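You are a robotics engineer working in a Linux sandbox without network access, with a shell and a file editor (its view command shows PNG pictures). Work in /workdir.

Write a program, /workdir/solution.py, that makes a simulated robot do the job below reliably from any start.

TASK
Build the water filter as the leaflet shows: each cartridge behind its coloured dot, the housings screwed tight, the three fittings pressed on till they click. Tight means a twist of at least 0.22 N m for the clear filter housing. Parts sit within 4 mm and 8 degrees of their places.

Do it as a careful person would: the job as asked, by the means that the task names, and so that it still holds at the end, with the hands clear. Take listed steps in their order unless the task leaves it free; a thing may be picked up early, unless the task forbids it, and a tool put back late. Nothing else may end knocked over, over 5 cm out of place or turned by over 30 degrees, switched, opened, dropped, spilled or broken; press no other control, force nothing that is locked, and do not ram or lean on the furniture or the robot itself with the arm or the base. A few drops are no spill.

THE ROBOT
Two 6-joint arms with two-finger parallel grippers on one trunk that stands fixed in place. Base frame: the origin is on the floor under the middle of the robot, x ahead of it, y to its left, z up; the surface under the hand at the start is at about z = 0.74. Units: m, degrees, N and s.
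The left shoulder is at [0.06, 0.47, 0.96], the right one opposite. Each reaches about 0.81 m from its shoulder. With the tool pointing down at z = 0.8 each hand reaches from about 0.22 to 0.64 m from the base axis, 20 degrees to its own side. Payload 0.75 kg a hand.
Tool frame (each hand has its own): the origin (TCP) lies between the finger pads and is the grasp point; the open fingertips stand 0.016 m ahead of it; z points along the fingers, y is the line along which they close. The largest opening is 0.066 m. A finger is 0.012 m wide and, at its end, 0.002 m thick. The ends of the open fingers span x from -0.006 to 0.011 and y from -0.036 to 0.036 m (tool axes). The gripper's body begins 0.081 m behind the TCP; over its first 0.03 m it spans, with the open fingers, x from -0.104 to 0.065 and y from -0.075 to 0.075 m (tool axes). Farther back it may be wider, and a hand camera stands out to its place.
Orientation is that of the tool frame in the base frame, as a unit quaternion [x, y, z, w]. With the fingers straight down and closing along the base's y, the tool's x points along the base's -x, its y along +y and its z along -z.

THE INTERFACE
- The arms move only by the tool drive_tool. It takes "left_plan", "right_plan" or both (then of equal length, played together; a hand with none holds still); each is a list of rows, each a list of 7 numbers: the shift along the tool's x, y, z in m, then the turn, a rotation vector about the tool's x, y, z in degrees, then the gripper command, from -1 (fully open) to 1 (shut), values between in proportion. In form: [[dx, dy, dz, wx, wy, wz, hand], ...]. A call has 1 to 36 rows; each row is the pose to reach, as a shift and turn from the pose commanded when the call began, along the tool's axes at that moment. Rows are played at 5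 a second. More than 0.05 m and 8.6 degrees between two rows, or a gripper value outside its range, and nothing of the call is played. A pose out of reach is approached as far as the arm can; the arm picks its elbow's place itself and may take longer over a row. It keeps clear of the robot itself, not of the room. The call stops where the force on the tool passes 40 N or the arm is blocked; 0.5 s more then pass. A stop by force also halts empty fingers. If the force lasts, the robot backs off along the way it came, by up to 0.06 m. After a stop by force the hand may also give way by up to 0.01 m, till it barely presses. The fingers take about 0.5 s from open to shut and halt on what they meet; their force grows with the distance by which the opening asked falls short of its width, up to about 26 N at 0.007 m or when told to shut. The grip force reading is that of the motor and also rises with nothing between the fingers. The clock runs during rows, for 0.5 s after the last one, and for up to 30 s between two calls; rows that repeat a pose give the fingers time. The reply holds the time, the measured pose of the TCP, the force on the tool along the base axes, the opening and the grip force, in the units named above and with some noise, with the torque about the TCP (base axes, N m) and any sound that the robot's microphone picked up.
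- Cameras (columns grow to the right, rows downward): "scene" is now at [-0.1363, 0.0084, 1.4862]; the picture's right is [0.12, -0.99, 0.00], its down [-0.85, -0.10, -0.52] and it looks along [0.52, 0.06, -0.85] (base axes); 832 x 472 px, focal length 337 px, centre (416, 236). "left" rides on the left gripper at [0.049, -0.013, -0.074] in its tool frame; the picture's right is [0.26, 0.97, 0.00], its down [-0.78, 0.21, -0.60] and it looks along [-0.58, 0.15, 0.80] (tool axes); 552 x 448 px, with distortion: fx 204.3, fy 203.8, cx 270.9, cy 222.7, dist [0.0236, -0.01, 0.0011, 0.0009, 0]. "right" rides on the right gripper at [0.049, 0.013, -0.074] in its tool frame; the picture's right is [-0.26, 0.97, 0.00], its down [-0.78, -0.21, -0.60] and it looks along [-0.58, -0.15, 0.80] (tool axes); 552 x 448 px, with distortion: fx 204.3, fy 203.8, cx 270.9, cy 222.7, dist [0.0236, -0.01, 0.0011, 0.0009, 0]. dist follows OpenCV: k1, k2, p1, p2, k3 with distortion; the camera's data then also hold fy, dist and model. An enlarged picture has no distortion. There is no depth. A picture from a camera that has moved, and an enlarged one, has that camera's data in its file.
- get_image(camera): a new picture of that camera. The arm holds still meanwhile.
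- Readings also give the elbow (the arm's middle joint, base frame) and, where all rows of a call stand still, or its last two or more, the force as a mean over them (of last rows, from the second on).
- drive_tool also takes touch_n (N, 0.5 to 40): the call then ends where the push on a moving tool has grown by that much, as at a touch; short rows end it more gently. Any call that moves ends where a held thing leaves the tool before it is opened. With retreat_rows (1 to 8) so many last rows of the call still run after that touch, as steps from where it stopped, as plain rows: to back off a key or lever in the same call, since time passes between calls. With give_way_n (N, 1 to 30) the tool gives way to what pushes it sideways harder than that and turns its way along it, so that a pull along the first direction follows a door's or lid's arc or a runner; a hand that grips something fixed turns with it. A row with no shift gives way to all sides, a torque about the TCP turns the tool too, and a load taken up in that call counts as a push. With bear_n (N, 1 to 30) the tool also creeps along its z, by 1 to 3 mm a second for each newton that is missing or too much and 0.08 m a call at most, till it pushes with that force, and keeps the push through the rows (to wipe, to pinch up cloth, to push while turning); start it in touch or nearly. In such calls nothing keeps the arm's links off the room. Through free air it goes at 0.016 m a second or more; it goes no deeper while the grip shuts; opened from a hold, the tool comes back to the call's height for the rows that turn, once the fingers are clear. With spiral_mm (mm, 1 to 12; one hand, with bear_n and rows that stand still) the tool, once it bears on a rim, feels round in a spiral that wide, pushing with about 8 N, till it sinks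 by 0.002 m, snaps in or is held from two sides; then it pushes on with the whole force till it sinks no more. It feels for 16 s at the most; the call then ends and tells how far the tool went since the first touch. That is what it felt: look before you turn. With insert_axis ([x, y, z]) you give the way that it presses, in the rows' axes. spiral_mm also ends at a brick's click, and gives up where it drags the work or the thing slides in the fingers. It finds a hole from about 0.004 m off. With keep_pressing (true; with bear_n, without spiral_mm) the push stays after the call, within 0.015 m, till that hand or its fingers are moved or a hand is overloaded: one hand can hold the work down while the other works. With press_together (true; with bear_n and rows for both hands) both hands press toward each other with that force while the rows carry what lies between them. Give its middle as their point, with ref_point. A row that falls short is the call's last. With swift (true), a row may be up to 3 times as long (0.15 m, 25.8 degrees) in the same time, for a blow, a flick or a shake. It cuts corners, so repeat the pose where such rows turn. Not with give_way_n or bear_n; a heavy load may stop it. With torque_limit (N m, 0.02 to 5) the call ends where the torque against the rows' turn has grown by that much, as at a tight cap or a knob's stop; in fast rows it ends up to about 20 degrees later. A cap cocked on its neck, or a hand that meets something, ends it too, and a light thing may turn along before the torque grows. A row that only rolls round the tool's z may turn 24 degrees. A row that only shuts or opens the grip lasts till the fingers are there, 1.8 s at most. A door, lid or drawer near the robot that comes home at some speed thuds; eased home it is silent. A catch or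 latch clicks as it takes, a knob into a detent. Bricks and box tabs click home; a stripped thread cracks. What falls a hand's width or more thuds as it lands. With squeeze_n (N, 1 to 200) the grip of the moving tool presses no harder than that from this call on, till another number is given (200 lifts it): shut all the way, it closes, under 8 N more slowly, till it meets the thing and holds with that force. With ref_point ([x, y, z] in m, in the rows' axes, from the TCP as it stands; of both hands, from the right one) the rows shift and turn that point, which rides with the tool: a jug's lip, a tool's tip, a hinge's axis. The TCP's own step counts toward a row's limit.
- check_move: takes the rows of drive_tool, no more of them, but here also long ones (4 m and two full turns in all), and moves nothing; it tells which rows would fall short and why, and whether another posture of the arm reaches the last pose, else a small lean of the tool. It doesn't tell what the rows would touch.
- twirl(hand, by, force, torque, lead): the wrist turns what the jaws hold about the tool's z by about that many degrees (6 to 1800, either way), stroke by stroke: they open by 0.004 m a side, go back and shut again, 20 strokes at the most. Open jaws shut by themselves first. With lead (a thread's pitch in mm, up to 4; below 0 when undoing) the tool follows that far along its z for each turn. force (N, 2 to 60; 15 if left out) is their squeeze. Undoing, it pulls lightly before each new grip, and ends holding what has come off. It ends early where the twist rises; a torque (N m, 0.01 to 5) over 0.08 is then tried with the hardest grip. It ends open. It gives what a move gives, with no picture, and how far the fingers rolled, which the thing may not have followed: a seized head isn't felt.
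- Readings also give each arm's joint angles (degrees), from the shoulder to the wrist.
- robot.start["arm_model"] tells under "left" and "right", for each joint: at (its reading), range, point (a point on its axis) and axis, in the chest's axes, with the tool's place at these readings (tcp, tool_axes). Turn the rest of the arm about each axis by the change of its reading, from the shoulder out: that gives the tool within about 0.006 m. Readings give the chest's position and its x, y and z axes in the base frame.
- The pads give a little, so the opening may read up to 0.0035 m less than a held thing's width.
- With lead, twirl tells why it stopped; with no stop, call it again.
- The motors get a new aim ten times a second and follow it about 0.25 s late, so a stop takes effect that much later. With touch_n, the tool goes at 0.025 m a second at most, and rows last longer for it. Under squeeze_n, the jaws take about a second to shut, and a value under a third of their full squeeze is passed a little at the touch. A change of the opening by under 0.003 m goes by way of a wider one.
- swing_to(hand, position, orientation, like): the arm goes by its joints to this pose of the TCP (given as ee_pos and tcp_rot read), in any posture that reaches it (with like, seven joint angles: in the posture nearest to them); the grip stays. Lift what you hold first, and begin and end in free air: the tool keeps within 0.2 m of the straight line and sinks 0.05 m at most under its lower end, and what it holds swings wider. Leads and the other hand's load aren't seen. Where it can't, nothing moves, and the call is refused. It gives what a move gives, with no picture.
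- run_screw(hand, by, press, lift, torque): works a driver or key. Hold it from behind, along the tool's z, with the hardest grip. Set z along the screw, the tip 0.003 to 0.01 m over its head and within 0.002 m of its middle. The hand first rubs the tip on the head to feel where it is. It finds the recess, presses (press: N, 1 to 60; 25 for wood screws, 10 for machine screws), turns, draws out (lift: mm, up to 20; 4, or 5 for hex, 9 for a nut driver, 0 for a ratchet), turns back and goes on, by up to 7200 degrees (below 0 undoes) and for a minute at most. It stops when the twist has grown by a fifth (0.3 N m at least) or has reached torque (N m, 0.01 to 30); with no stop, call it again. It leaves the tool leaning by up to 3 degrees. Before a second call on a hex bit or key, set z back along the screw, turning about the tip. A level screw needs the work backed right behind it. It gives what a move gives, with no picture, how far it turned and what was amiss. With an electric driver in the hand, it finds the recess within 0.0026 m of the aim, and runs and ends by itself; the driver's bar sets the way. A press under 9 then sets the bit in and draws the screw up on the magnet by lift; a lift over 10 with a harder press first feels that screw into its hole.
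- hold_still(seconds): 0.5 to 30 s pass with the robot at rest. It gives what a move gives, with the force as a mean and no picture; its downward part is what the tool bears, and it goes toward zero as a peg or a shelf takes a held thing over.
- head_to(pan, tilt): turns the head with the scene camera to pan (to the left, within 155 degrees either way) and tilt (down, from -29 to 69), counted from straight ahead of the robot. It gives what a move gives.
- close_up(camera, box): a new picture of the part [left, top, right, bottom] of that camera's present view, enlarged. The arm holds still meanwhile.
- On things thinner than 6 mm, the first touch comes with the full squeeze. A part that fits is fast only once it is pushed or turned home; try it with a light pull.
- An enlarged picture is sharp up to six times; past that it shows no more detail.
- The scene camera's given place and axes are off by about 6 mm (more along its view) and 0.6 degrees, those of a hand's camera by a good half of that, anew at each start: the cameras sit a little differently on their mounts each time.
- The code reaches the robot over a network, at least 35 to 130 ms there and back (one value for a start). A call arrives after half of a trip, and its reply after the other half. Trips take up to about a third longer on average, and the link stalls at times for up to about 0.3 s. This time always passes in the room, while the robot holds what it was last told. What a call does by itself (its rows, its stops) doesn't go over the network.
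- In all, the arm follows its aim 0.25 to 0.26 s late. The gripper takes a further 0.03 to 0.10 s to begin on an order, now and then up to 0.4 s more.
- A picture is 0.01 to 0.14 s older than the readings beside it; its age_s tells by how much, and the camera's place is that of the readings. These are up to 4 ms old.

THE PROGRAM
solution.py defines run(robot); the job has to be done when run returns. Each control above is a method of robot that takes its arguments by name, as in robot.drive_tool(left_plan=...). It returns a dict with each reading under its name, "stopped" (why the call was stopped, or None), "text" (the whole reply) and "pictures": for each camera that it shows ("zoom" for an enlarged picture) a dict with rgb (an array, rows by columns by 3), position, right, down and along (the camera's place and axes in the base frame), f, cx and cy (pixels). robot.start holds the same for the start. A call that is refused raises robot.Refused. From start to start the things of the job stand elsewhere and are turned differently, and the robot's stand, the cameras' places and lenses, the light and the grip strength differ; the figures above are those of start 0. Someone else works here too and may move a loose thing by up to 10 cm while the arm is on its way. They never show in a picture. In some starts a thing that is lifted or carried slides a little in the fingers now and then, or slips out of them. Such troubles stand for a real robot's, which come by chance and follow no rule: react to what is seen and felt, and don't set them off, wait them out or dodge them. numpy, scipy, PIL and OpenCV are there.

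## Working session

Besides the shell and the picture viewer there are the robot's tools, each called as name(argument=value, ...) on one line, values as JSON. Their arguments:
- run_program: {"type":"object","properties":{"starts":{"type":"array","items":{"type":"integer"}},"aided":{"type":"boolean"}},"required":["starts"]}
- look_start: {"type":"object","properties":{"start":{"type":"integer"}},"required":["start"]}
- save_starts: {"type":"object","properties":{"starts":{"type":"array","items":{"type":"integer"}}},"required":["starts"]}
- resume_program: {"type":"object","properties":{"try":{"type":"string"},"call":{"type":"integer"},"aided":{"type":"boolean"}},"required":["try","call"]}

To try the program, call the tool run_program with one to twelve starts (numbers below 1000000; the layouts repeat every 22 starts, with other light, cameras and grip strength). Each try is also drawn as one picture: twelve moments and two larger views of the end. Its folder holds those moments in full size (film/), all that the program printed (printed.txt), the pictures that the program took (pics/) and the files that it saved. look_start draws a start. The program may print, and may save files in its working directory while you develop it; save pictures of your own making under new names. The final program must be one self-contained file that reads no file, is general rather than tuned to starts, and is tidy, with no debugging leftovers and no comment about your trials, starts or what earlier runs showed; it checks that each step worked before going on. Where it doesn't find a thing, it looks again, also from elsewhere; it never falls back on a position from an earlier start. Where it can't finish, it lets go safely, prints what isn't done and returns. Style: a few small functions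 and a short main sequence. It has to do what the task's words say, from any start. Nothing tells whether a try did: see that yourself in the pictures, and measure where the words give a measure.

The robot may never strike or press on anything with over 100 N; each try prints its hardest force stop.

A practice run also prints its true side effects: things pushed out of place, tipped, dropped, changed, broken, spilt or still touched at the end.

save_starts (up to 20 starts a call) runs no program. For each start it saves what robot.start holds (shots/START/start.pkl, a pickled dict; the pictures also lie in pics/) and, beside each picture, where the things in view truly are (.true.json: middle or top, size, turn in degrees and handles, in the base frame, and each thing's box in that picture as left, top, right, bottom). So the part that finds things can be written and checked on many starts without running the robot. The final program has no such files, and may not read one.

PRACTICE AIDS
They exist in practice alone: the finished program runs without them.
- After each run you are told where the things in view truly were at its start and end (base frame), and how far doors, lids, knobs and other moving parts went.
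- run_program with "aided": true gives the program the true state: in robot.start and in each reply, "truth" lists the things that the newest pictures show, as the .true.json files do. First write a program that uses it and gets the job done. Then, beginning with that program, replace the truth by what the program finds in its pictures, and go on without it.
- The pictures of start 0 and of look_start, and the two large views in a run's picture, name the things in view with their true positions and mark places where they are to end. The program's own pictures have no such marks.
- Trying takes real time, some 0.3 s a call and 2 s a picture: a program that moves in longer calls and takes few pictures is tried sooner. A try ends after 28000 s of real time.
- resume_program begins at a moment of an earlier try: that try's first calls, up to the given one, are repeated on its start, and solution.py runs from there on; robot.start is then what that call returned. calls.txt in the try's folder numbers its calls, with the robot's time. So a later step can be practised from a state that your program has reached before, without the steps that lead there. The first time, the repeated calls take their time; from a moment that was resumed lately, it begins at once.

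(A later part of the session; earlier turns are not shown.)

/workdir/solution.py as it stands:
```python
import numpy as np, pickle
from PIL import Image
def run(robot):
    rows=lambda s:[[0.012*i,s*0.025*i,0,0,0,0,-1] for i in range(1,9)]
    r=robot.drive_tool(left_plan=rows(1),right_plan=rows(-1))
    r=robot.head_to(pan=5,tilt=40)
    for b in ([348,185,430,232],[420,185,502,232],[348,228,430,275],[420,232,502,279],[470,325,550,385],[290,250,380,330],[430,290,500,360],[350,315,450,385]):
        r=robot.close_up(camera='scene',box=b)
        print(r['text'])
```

```bash
cd /workdir; ls runs/003_start0/pics; python3 - <<'EOF'
from PIL import Image
import glob
f=sorted(glob.glob('runs/003_start0/pics/*zoom.png'))
for k in range(2):
    W=Image.new('RGB',(1664,944))
    for j,p in enumerate(f[k*4:k*4+4]): W.paste(Image.open(p),((j%2)*832,(j//2)*472))
    W.save(f'pics/z{k}.png')
EOF
```

```text
000_left.json
000_left.png
000_right.json
000_right.png
000_scene.json
000_scene.png
003_zoom.json
003_zoom.png
004_zoom.json
004_zoom.png
005_zoom.json
005_zoom.png
006_zoom.json
006_zoom.png
007_zoom.json
007_zoom.png
008_zoom.json
008_zoom.png
009_zoom.json
009_zoom.png
010_zoom.json
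010_zoom.png
```

View /workdir/pics/z0.png

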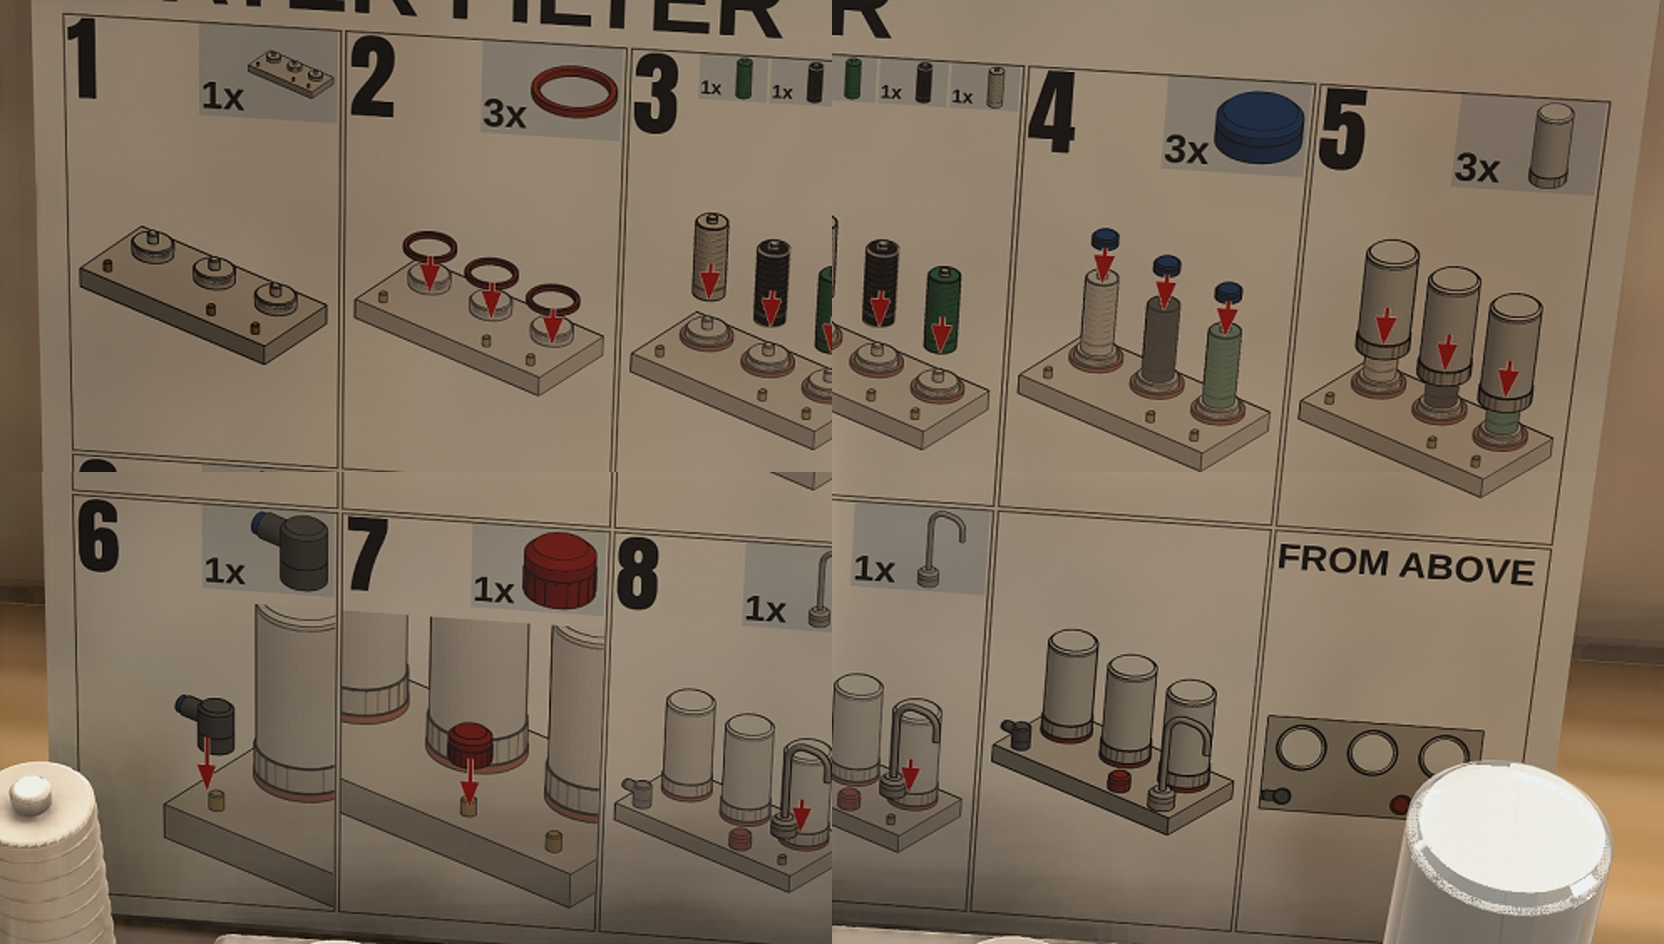

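View /workdir/pics/z1.png

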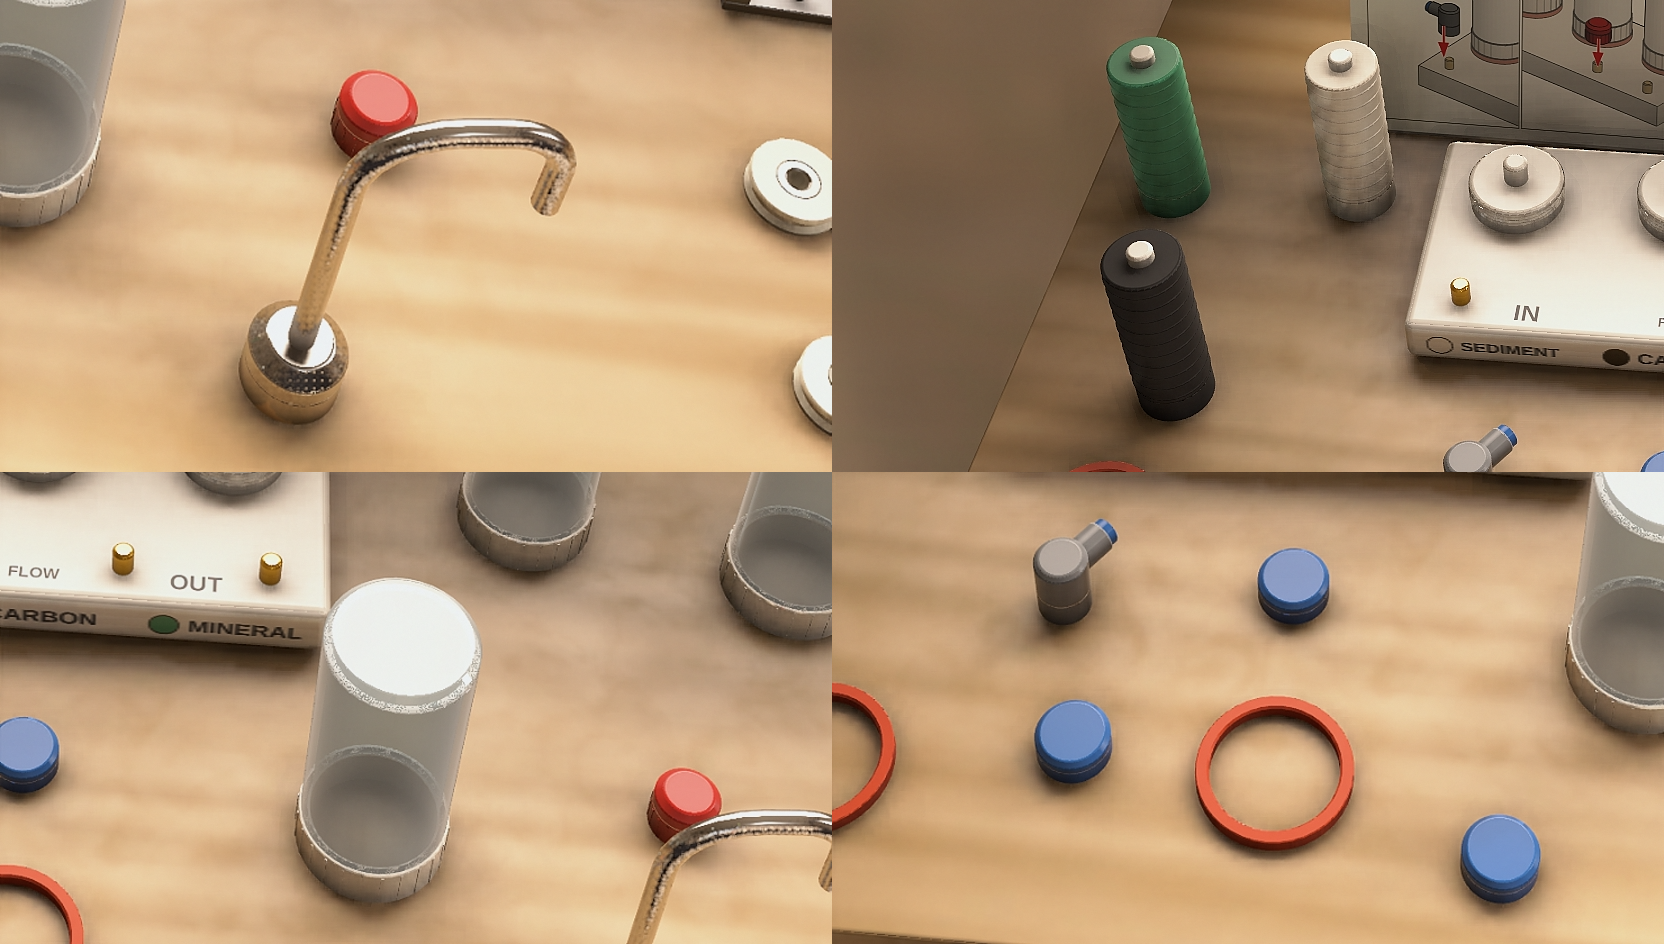

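View /workdir/pics/all0.png

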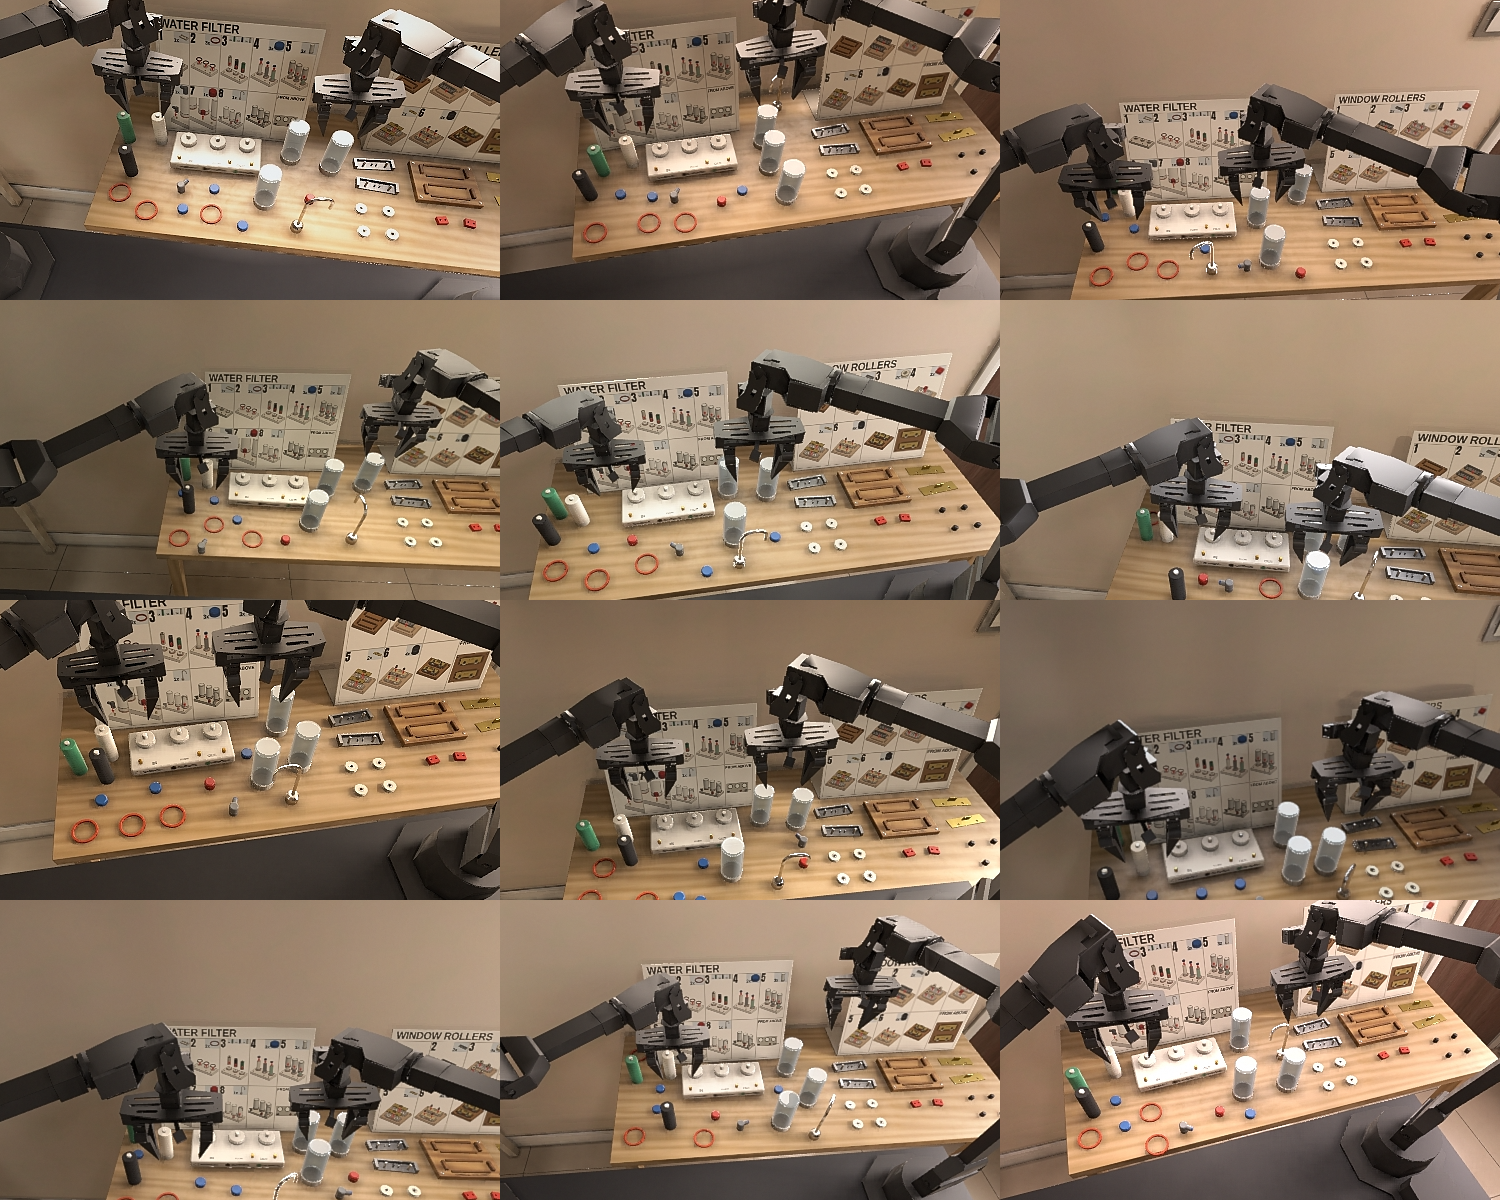

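View /workdir/runs/003_start0/film.png

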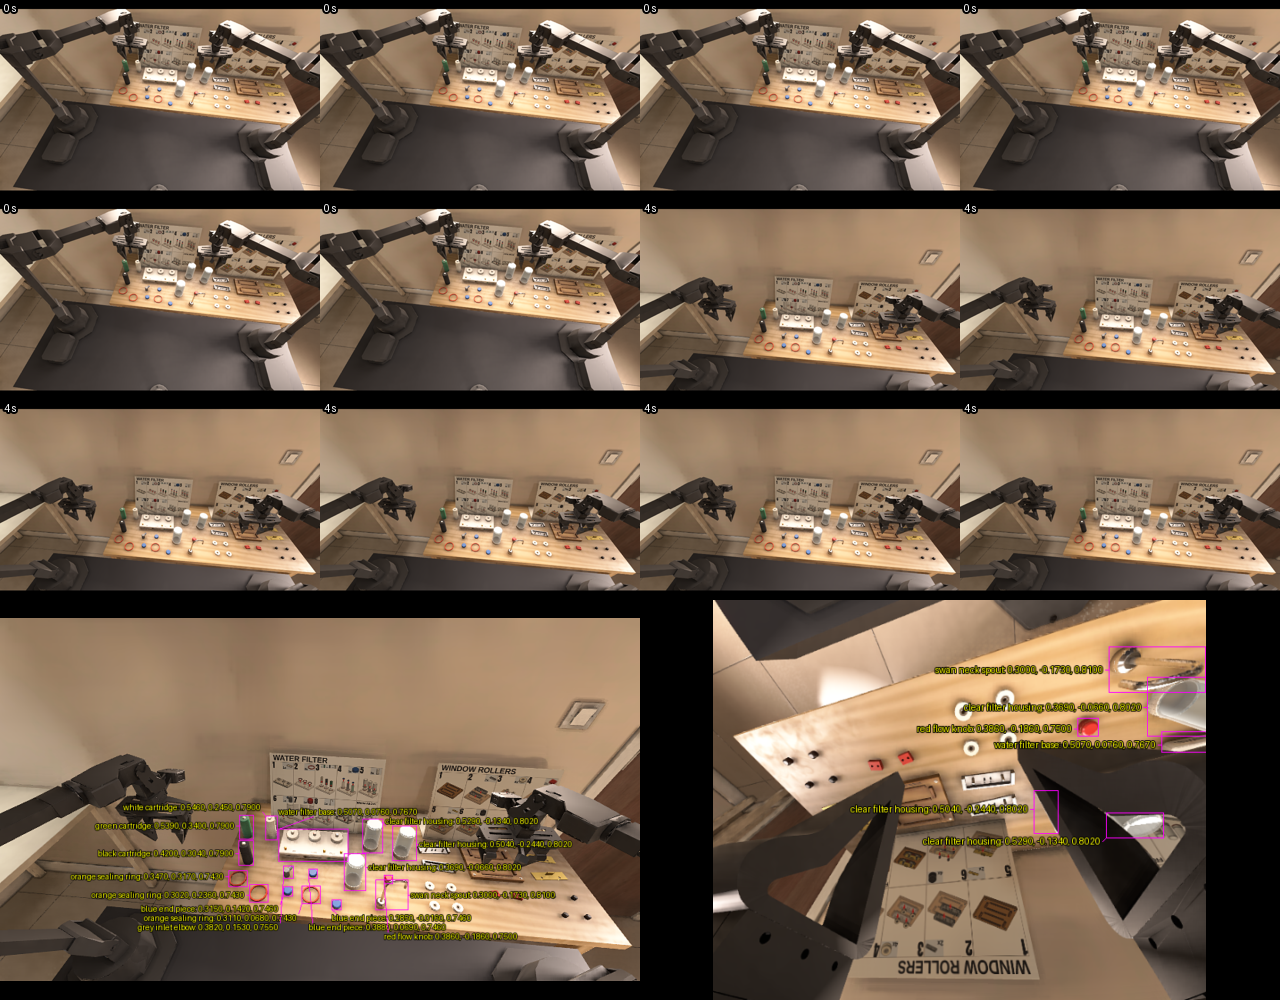

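look_start(start=1)

```text
clock: 0.0
left_ee_pos: [0.3436, 0.0797, 1.0338]
left_tcp_rot: [0.002, 1.0, 0.007, -0.004]
left_force: [0.3, 0.3, -0.5]
left_moment: [0.01, 0.0, 0.01]
left_gripper_width: 0.0658
left_grip_force: 0.1
left_joint angles: [54.0, 26.6, 0.0, 57.3, 0.0, 97.1, 53.7]
left_elbow: [0.1685, 0.3197, 1.2051]
right_ee_pos: [0.3629, -0.2058, 1.0501]
right_tcp_rot: [-0.002, 1.0, -0.004, -0.005]
right_force: [-0.4, -0.1, -0.1]
right_moment: [0.0, -0.02, 0.0]
right_gripper_width: 0.0659
right_grip_force: 0.0
right_joint angles: [41.1, 8.8, 0.0, 80.7, 0.0, 91.3, 40.9]
right_elbow: [0.1398, -0.4031, 1.2465]
chest position: [0.0, -0.0001, 0.9601]
chest axes: [[1.0, 0.0004, 0.0], [-0.0004, 1.0, 0.0], [0.0, 0.0, 1.0]]
head pan, tilt: [-9.5, 59.2]
pictures: runs/004_start1/pics/000_scene.png, runs/004_start1/pics/000_right.png, runs/004_start1/pics/000_left.png
```

```bash
mkdir -p /workdir/dev; cd /workdir; cat > dev/xlib.py <<'EOF'
import numpy as np, pickle, cv2
from scipy.spatial.transform import Rotation as Rot
LOG=[]
def pose(r,h):
    T=np.eye(4); T[:3,:3]=Rot.from_quat(r[h+'_tcp_rot']).as_matrix(); T[:3,3]=r[h+'_ee_pos']; return T
def tool(p,az,tilt):
    T=np.eye(4); T[:3,:3]=(Rot.from_euler('z',az,degrees=True)*Rot.from_euler('y',180-tilt,degrees=True)).as_matrix(); T[:3,3]=p; return T
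class X:
    def __init__(s,robot):
        s.robot=robot; s.r=robot.start; s.grip={'left':-1,'right':-1}; s.n=0; s.keep('start',{},s.r)
    def keep(s,name,kw,r):
        d={k:v for k,v in r.items() if k!='pictures'}
        d['pics']={k:{a:b for a,b in v.items() if a!='rgb'} for k,v in r.get('pictures',{}).items()}
        d['call']=name; d['kw']=kw; d['n']=s.n; LOG.append(d)
    def call(s,name,**kw):
        r=getattr(s.robot,name)(**kw); s.n+=1; s.keep(name,kw,r)
        if 'left_ee_pos' in r: s.r=r
        return r
    def save(s): pickle.dump(LOG,open('log.pkl','wb'))
    def pose(s,h): return pose(s.r,h)
    def rel(s,h,dp,dw,step=0.03,astep=6,hold=0,**kw):
        n=int(max(1,np.ceil(max(np.linalg.norm(dp)/step,np.linalg.norm(dw)/astep))))
        rows=[[*map(float,np.array(dp)*i/n),*map(float,np.array(dw)*i/n),s.grip[h]] for i in range(1,n+1)]
        rows+=rows[-1:]*hold
        return s.call('drive_tool',**{h+'_plan':rows},**kw)
    def go(s,h,T,it=1,**kw):
        for i in range(it):
            D=np.linalg.inv(s.pose(h))@T
            r=s.rel(h,D[:3,3],Rot.from_matrix(D[:3,:3]).as_rotvec(degrees=True),**kw)
        return r
    def shift(s,h,d,**kw):
        return s.rel(h,s.pose(h)[:3,:3].T@np.array(d,float),np.zeros(3),**kw)
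    def err(s,h,T):
        P=s.pose(h); return np.round((P[:3,3]-T[:3,3])*1000,1),np.round(Rot.from_matrix(P[:3,:3]@T[:3,:3].T).as_rotvec(degrees=True),2)
    def setgrip(s,h,g,**kw):
        s.grip[h]=g; return s.call('drive_tool',**{h+'_plan':[[0,0,0,0,0,0,g]]},**kw)
    def brief(s,h,tag=''):
        r=s.r; extra=[l for l in r['text'].split('\n') if not l.startswith(('clock','left_','right_','chest','head pan','left joints','right joints'))]
        print(tag,'#%d t%.1f'%(s.n,r['clock']),r[h+'_ee_pos'],'F',r[h+'_force'],'M',r[h+'_moment'],'w',r[h+'_gripper_width'],r[h+'_grip_force'],r['stopped'],extra)
    def truth(s,name):
        t=s.call('get_image',camera='scene')['truth']
        return [x for x in t if name in x['name']]
EOF
cat > dev/e1.py <<'EOF'
def run(robot):
    x=X(robot)
    x.go('right',tool([0.28,-0.38,1.05],20,0))
    x.call('head_to',pan=5,tilt=45)
    h='left'
    for p,az,t in [([0.42,0.16,0.95],-40,0),([0.45,0.10,0.90],-40,10),([0.48,0.08,0.86],-40,25),([0.50,0.08,0.84],-10,30),([0.53,0.16,0.83],-35,35),([0.53,0.08,0.83],-40,45),([0.53,0.0,0.87],-45,45),([0.42,0.08,0.92],0,0),([0.40,0.1,0.93],-90,0),([0.45,0.12,0.92],-70,20)]:
        T=tool(p,az,t)
        for i in range(3):
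            x.go(h,T); print(x.err(h,T),x.r['left_force'],x.r['left_joint angles'])
        r=x.call('get_image',camera=h)
        r=x.call('close_up',camera=h,box=[140,40,420,267])
        print()
    print(r.keys(), r['text'])
    # show the hand to the head camera
    x.go(h,tool([0.35,0.10,1.0],-90,0),it=2)
    r=x.call('close_up',camera='scene',box=[280,100,520,300])
    x.go(h,tool([0.35,0.10,1.0],0,0),it=2)
    r=x.call('close_up',camera='scene',box=[280,100,520,300])
    x.save()
EOF
cat dev/xlib.py dev/e1.py > solution.py
```

```text
(no output)
```

run_program(starts=[0], aided=true)

```text
start 0: the program ran to its end; ended at 47 s after 58 calls; force stops 0; side effects: none; picture: runs/005_start0/film.png
truly, at the start (base frame, m): water filter base middle [0.507, 0.076, 0.767], turned -89.0 degrees; orange sealing ring middle [0.347, 0.317, 0.743], turned 85.0 degrees; white cartridge middle [0.546, 0.245, 0.79], turned 0.0 degrees; blue end piece middle [0.315, 0.142, 0.746], turned 149.0 degrees; orange sealing ring middle [0.302, 0.236, 0.743], turned 93.0 degrees; black cartridge middle [0.42, 0.304, 0.79], turned 93.0 degrees; blue end piece middle [0.285, -0.016, 0.746], turned 125.0 degrees; orange sealing ring middle [0.311, 0.068, 0.743], turned 18.0 degrees; green cartridge middle [0.539, 0.34, 0.79], turned 69.0 degrees; blue end piece middle [0.388, 0.069, 0.746], turned 65.0 degrees; clear filter housing middle [0.529, -0.134, 0.802], turned -172.0 degrees; clear filter housing middle [0.504, -0.244, 0.802], turned 126.0 degrees; clear filter housing middle [0.369, -0.066, 0.802], turned 66.0 degrees; grey inlet elbow middle [0.382, 0.153, 0.755], turned 144.0 degrees; red flow knob middle [0.386, -0.186, 0.75], turned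 -17.0 degrees; swan neck spout middle [0.3, -0.173, 0.81], turned -85.0 degrees
truly, at the end (base frame, m): water filter base middle [0.507, 0.076, 0.767], turned -89.0 degrees; orange sealing ring middle [0.347, 0.317, 0.743], turned 85.0 degrees; white cartridge middle [0.546, 0.245, 0.79], turned 0.0 degrees; blue end piece middle [0.315, 0.142, 0.746], turned 149.0 degrees; orange sealing ring middle [0.302, 0.236, 0.743], turned 93.0 degrees; black cartridge middle [0.42, 0.304, 0.79], turned 93.0 degrees; blue end piece middle [0.285, -0.016, 0.746], turned 125.0 degrees; orange sealing ring middle [0.311, 0.068, 0.743], turned 18.0 degrees; green cartridge middle [0.539, 0.34, 0.79], turned 69.0 degrees; blue end piece middle [0.388, 0.069, 0.746], turned 65.0 degrees; clear filter housing middle [0.529, -0.134, 0.802], turned -172.0 degrees; clear filter housing middle [0.504, -0.244, 0.802], turned 126.0 degrees; clear filter housing middle [0.369, -0.066, 0.802], turned 66.0 degrees; grey inlet elbow middle [0.382, 0.153, 0.755], turned 144.0 degrees; red flow knob middle [0.386, -0.186, 0.75], turned -17.0 degrees; swan neck spout middle [0.3, -0.173, 0.81], turned -85.0 degrees
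41.6, 53.9]
(array([1.6, 0.4, 0.9]), array([-0.02, -0.25,  0.26])) [-1.0, 1.8, 0.7] [47.4, 40.2, 0.0, 77.0, -27.7, 41.5, 55.2]
(array([ 1. , -0.6,  0.9]), array([ 0.  , -0.25,  0.15])) [-1.7, 1.2, 1.1] [47.5, 40.2, 0.0, 77.0, -27.6, 41.5, 55.0]

(array([ -3. ,  -0.2, -14.6]), array([ 0.84,  1.29, -0.41])) [3.2, -1.4, -2.1] [33.2, 34.6, 0.0, 95.0, 4.3, 17.0, -5.9]
(array([-1.2, -1.7, -0.2]), array([-0.39, -0.07, -0.28])) [2.9, -2.4, -1.9] [33.1, 32.9, 0.0, 95.6, 5.0, 16.3, -6.5]
(array([-1.3,  1. , -0.9]), array([0.17, 0.09, 0.51])) [1.6, -1.0, -2.2] [33.1, 32.9, 0.0, 95.6, 2.6, 16.8, -3.7]

(array([ 1.5,  1.5, 13. ]), array([-0.4 , -0.95,  0.1 ])) [-1.8, 0.5, 0.2] [39.5, 37.1, 0.0, 90.1, 0.9, 6.8, -1.4]
(array([ 1.7, -0.5,  0.5]), array([-0.2 , -0.09,  0.07])) [-1.5, 2.4, 1.1] [39.5, 38.8, 0.0, 89.2, 3.9, 6.8, -4.2]
(array([ 1.8, -0.4,  0.4]), array([-0.04, -0.2 , -0.13])) [0.1, 0.8, 1.1] [39.5, 38.9, 0.0, 89.2, 3.6, 6.8, -4.1]

(array([-4.1,  0.3, -0.4]), array([ 0.13,  0.14, -0.03])) [-3.6, 2.9, 0.0] [45.3, 43.3, 0.0, 71.7, -0.4, 20.4, 0.5]
(array([-0.3, -1.5,  0.1]), array([ 0.21,  0.23, -0.15])) [-3.1, 2.9, -0.3] [45.1, 43.9, 0.0, 70.2, -0.1, 21.2, 0.0]
(array([ 0.8, -1.6,  1.1]), array([-0.1 , -0.15, -0.06])) [0.5, -1.7, 1.9] [45.0, 43.9, 0.0, 70.2, 0.2, 20.7, -0.2]

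(array([  0.3,   1.7, -14.8]), array([ 0.8 ,  0.23, -0.34])) [0.1, 0.2, -2.0] [47.2, 39.4, 0.0, 60.0, -0.3, 81.5, 47.0]
(array([-0.2,  1.1, -4. ]), array([0.57, 0.46, 0.11])) [0.7, -0.9, -1.4] [47.2, 39.0, 0.0, 58.6, 0.0, 83.2, 47.3]
(array([ 0.1, -0.5,  3.2]), array([-0.23,  0.11,  0.23])) [2.0, -3.3, -0.7] [47.2, 38.4, 0.0, 58.4, 0.3, 83.2, 47.4]

(array([ 2.1, -0.2,  2.8]), array([-0.49, -0.16,  0.49])) [2.6, -4.2, 0.8] [47.2, 31.3, 0.0, 68.7, 0.1, 79.5, -42.3]
(array([ 0.7,  0.4, -0.6]), array([-0.16, -0.16,  0.16])) [4.2, -4.0, -0.4] [47.4, 31.3, 0.0, 69.5, 0.0, 78.9, -42.4]
(array([-1.2,  2. , -0.4]), array([ 0.32,  0.  , -0.16])) [0.6, -0.7, -2.4] [47.4, 31.2, 0.0, 69.6, -0.2, 79.4, -42.6]

(array([-0.3, -1.8,  1. ]), array([ 0.09,  0.02, -0.74])) [2.6, -3.0, 0.4] [38.1, 25.4, 0.0, 83.4, 12.9, 55.0, -38.6]
(array([-0.9, -1.6,  0.2]), array([-0.42, -0.1 ,  0.03])) [2.9, -2.6, 0.3] [38.1, 25.1, 0.0, 84.2, 13.2, 54.0, -38.2]
(array([-2.5,  0. , -0.4]), array([0.07, 0.43, 0.2 ])) [0.7, -0.7, -0.5] [38.1, 25.0, 0.0, 84.2, 13.0, 54.7, -37.8]

dict_keys(['stopped', 'text', '1.99 times; it has an f, cx and cy of its own', 'truth', 'pictures']) 1.99 times; it has an f, cx and cy of its own
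```

```bash
cd /workdir; head -18 runs/005_start0/printed.txt; ls runs/005_start0 runs/005_start0/pics | tr '\n' ' '; cat > dev/m.py <<'EOF'
import sys,glob
from PIL import Image, ImageDraw
# montage: out cols scale files...
out,cols,sc=sys.argv[1],int(sys.argv[2]),float(sys.argv[3]); fs=sys.argv[4:]
ims=[Image.open(f).convert('RGB') for f in fs]
ims=[i.resize((int(i.width*sc),int(i.height*sc)),Image.LANCZOS) if sc!=1 else i for i in ims]
w=max(i.width for i in ims);h=max(i.height for i in ims)
W=Image.new('RGB',(w*cols,h*((len(ims)+cols-1)//cols)))
for j,i in enumerate(ims):
    W.paste(i,((j%cols)*w,(j//cols)*h)); ImageDraw.Draw(W).text(((j%cols)*w+3,(j//cols)*h+2),fs[j].split('/')[-1][:-4],fill=(255,255,0))
W.save(out)
EOF
python3 dev/m.py pics/a.png 3 1 $(ls runs/005_start0/pics/*left.png | tail -n +2 | head -9); python3 dev/m.py pics/b.png 2 1 $(ls runs/005_start0/pics/*zoom.png | tail -2)
```

```text
(array([-3.8,  1.2,  1.4]), array([0.41, 0.46, 0.01])) [-2.5, 2.1, 0.1] [40.9, 24.6, 0.0, 76.4, 0.0, 79.7, 0.9]
(array([ 0.8, -0.5,  0. ]), array([-0.19, -0.18,  0.01])) [-3.3, 2.5, -0.3] [40.7, 25.0, 0.0, 76.0, 0.0, 78.8, 0.7]
(array([ 1.4, -0.6, -0.2]), array([-0.19, -0.18,  0.01])) [-2.6, 1.1, 0.9] [40.7, 25.0, 0.0, 75.9, 0.0, 78.8, 0.7]

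(array([0.5, 2.4, 0.5]), array([ 0.22,  0.26, -0.29])) [-2.2, 2.3, -0.1] [43.5, 33.1, 0.0, 72.6, -0.6, 64.7, 3.3]
(array([ 1.9, -0.4,  0. ]), array([-0.05,  0.01,  0.32])) [-2.9, 2.1, -0.3] [43.6, 33.6, 0.0, 71.9, -0.7, 64.5, 4.2]
(array([ 2.1, -1. , -2.1]), array([-0.12, -0.2 ,  0.33])) [2.2, -1.5, 0.8] [43.7, 33.6, 0.0, 72.3, -0.7, 63.9, 4.2]

(array([-1.8, -2.2,  6.6]), array([-0.23, -0.53, -0.4 ])) [0.4, -0.1, 1.5] [43.7, 33.9, 0.0, 81.6, -2.6, 39.1, 4.9]
(array([ 0.1, -0.7, -0.6]), array([-0.2 , -0.25, -0.03])) [-0.3, -0.6, 0.4] [43.4, 34.7, 0.0, 81.6, -2.3, 38.6, 4.9]
(array([-2.3,  1.4, -3.6]), array([ 0.45,  0.49, -0.09])) [-2.8, 1.7, 0.0] [43.4, 34.8, 0.0, 81.7, -2.2, 39.4, 4.7]

(array([1.4, 2.2, 0.1]), array([-0.02,  0.45,  0.  ])) [-2.4, 2.3, 1.5] [47.1, 40.1, 0.0, 77.1, -26.5, 41.6, 53.9]
(array([1.6, 0.4, 0.9]), array([-0.02, -0.25,  0.26])) [-1.0, 1.8, 0.7] [47.4, 40.2, 0.0, 77.0, -27.7, 41.5, 55.2]
(array([ 1. , -0.6,  0.9]), array([ 0.  , -0.25,  0.15])) [-1.7, 1.2, 1.1] [47.5, 40.2, 0.0, 77.0, -27.6, 41.5, 55.0]

(array([ -3. ,  -0.2, -14.6]), array([ 0.84,  1.29, -0.41])) [3.2, -1.4, -2.1] [33.2, 34.6, 0.0, 95.0, 4.3, 17.0, -5.9]
(array([-1.2, -1.7, -0.2]), array([-0.39, -0.07, -0.28])) [2.9, -2.4, -1.9] [33.1, 32.9, 0.0, 95.6, 5.0, 16.3, -6.5]
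runs/005_start0: calls.txt film film.png log.pkl pics printed.txt solution.py  runs/005_start0/pics: 000_left.json 000_left.png 000_right.json 000_right.png 000_scene.json 000_scene.png 007_left.json 007_left.png 008_zoom.json 008_zoom.png 012_left.json 012_left.png 013_zoom.json 013_zoom.png 018_left.json 018_left.png 019_zoom.json 019_zoom.png 024_left.json 024_left.png 025_zoom.json 025_zoom.png 029_left.json 029_left.png 030_zoom.json 030_zoom.png 035_left.json 035_left.png 036_zoom.json 036_zoom.png 040_left.json 040_left.png 041_zoom.json 041_zoom.png 046_left.json 046_left.png 047_zoom.json 047_zoom.png 052_left.json 052_left.png 053_zoom.json 053_zoom.png 057_left.json 057_left.png 058_zoom.json 058_zoom.png 062_zoom.json 062_zoom.png 066_zoom.json 066_zoom.png 
```

View /workdir/pics/a.png

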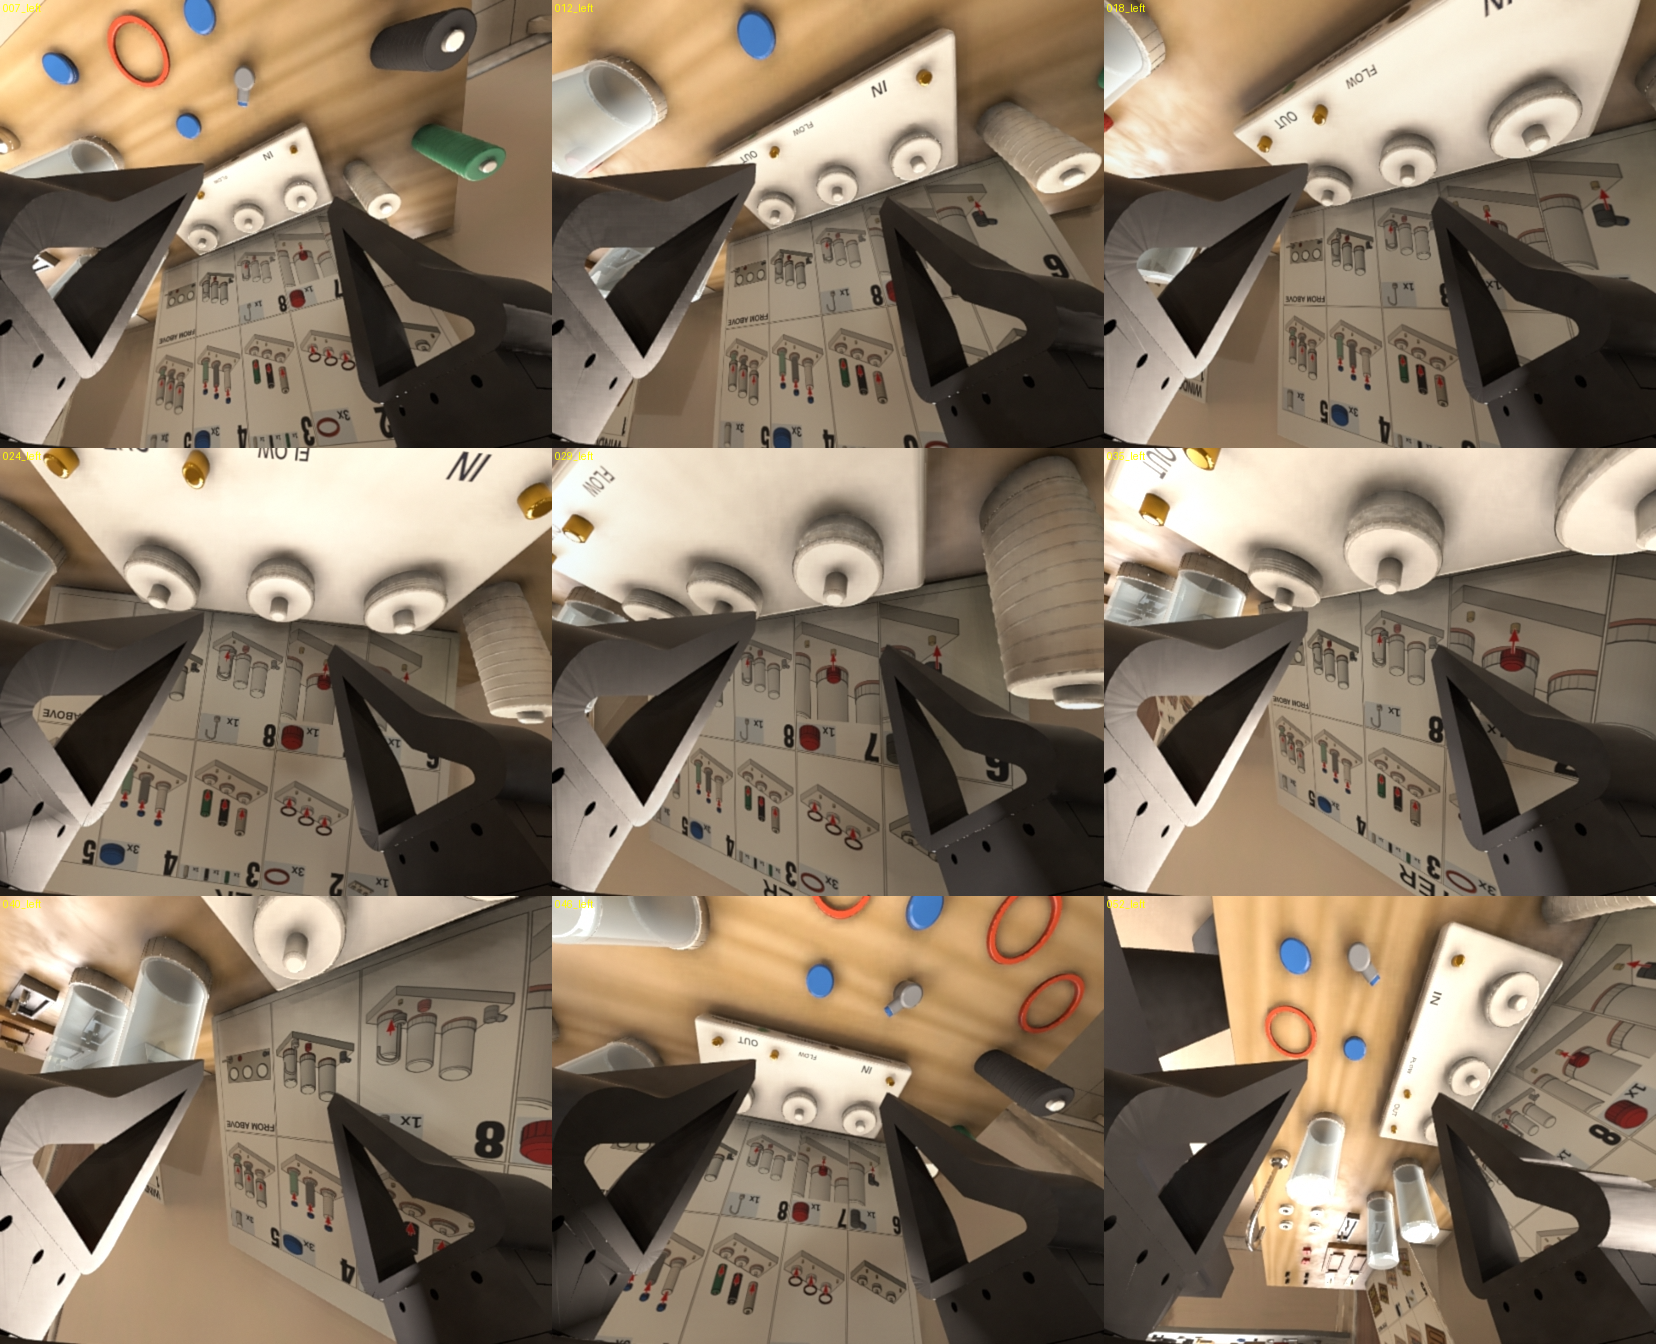

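View /workdir/pics/b.png

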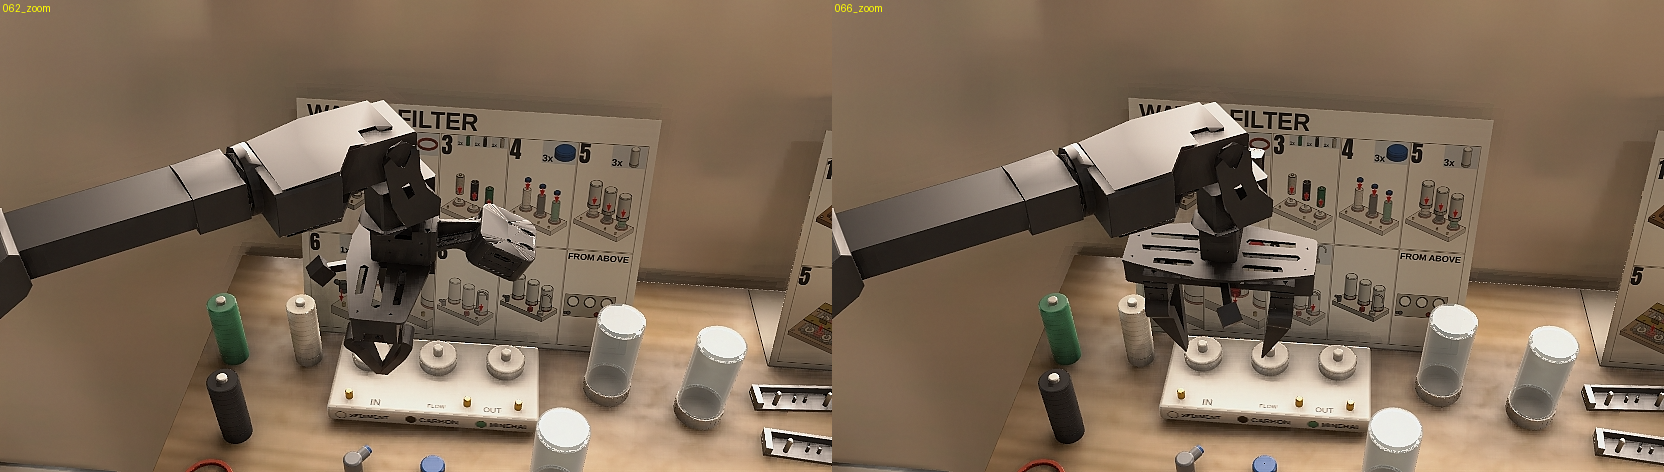

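```bash
cd /workdir; python3 dev/m.py pics/a.png 3 1 runs/005_start0/pics/{013,019,025,030,036,047}_zoom.png; cat runs/005_start0/pics/013_zoom.json runs/005_start0/pics/012_left.json; python3 - <<'EOF'
import json,numpy as np
def cam(f): 
    c=json.load(open(f)); c['R']=np.array([c['right'],c['down'],c['along']]).T; return c
def hit(c,uv,z):
    d=c['R']@np.array([(uv[0]-c['cx'])/c['f'],(uv[1]-c['cy'])/c['f'],1]); p=np.array(c['position']); return p+d*(z-p[2])/d[2]
c=cam('runs/001_start0/pics/009_zoom.json')
print()
for uv in [(112,90),(603,121),(603,305),(70,272)]: print(hit(c,uv,0.765))
for uv in [(179,109),(349,121),(520,131)]: print(hit(c,uv,0.795))
for uv in [(123,233),(422,253),(552,261)]: print(hit(c,uv,0.777))
c=cam('runs/001_start0/pics/004_zoom.json')
for z in (0.95,0.97,1.0):
  print([hit(c,uv,z).round(3) for uv in [(135,167),(582,193)]])
print(hit(c,(148,453),0.745))
EOF
```

```text
{"position": [0.3976, 0.1273, 0.9617], "right": [0.4233, 0.9048, -0.0457], "down": [0.6356, -0.2606, 0.7267], "along": [0.6456, -0.3367, -0.6855], "f": 406.6, "cx": 258.7, "cy": 360.9, "age_s": 0.052}{"position": [0.3976, 0.1274, 0.9617], "right": [0.4233, 0.9048, -0.0456], "down": [0.6358, -0.2608, 0.7264], "along": [0.6454, -0.3365, -0.6857], "f": 204.3, "cx": 270.9, "cy": 222.7, "fy": 203.8, "dist": [0.0236, -0.01, 0.0011, 0.0009, 0], "model": "radial", "age_s": 0.029}
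[0.57530474 0.21268704 0.765     ]
[ 0.5755655 -0.0393693  0.765    ]
[ 0.46063852 -0.03997376  0.765     ]
[0.45813836 0.20962424 0.765     ]
[0.53776834 0.16931941 0.795     ]
[0.53708369 0.08560646 0.795     ]
[0.53774456 0.00249825 0.795     ]
[0.47365249 0.18632973 0.777     ]
[0.47397264 0.0450857  0.777     ]
[ 0.4745161  -0.01546085  0.777     ]
[array([0.838, 0.31 , 0.95 ]), array([ 0.826, -0.183,  0.95 ])]
[array([0.804, 0.299, 0.97 ]), array([ 0.792, -0.176,  0.97 ])]
[array([0.753, 0.283, 1.   ]), array([ 0.742, -0.166,  1.   ])]
[0.59714167 0.26429288 0.745     ]
```

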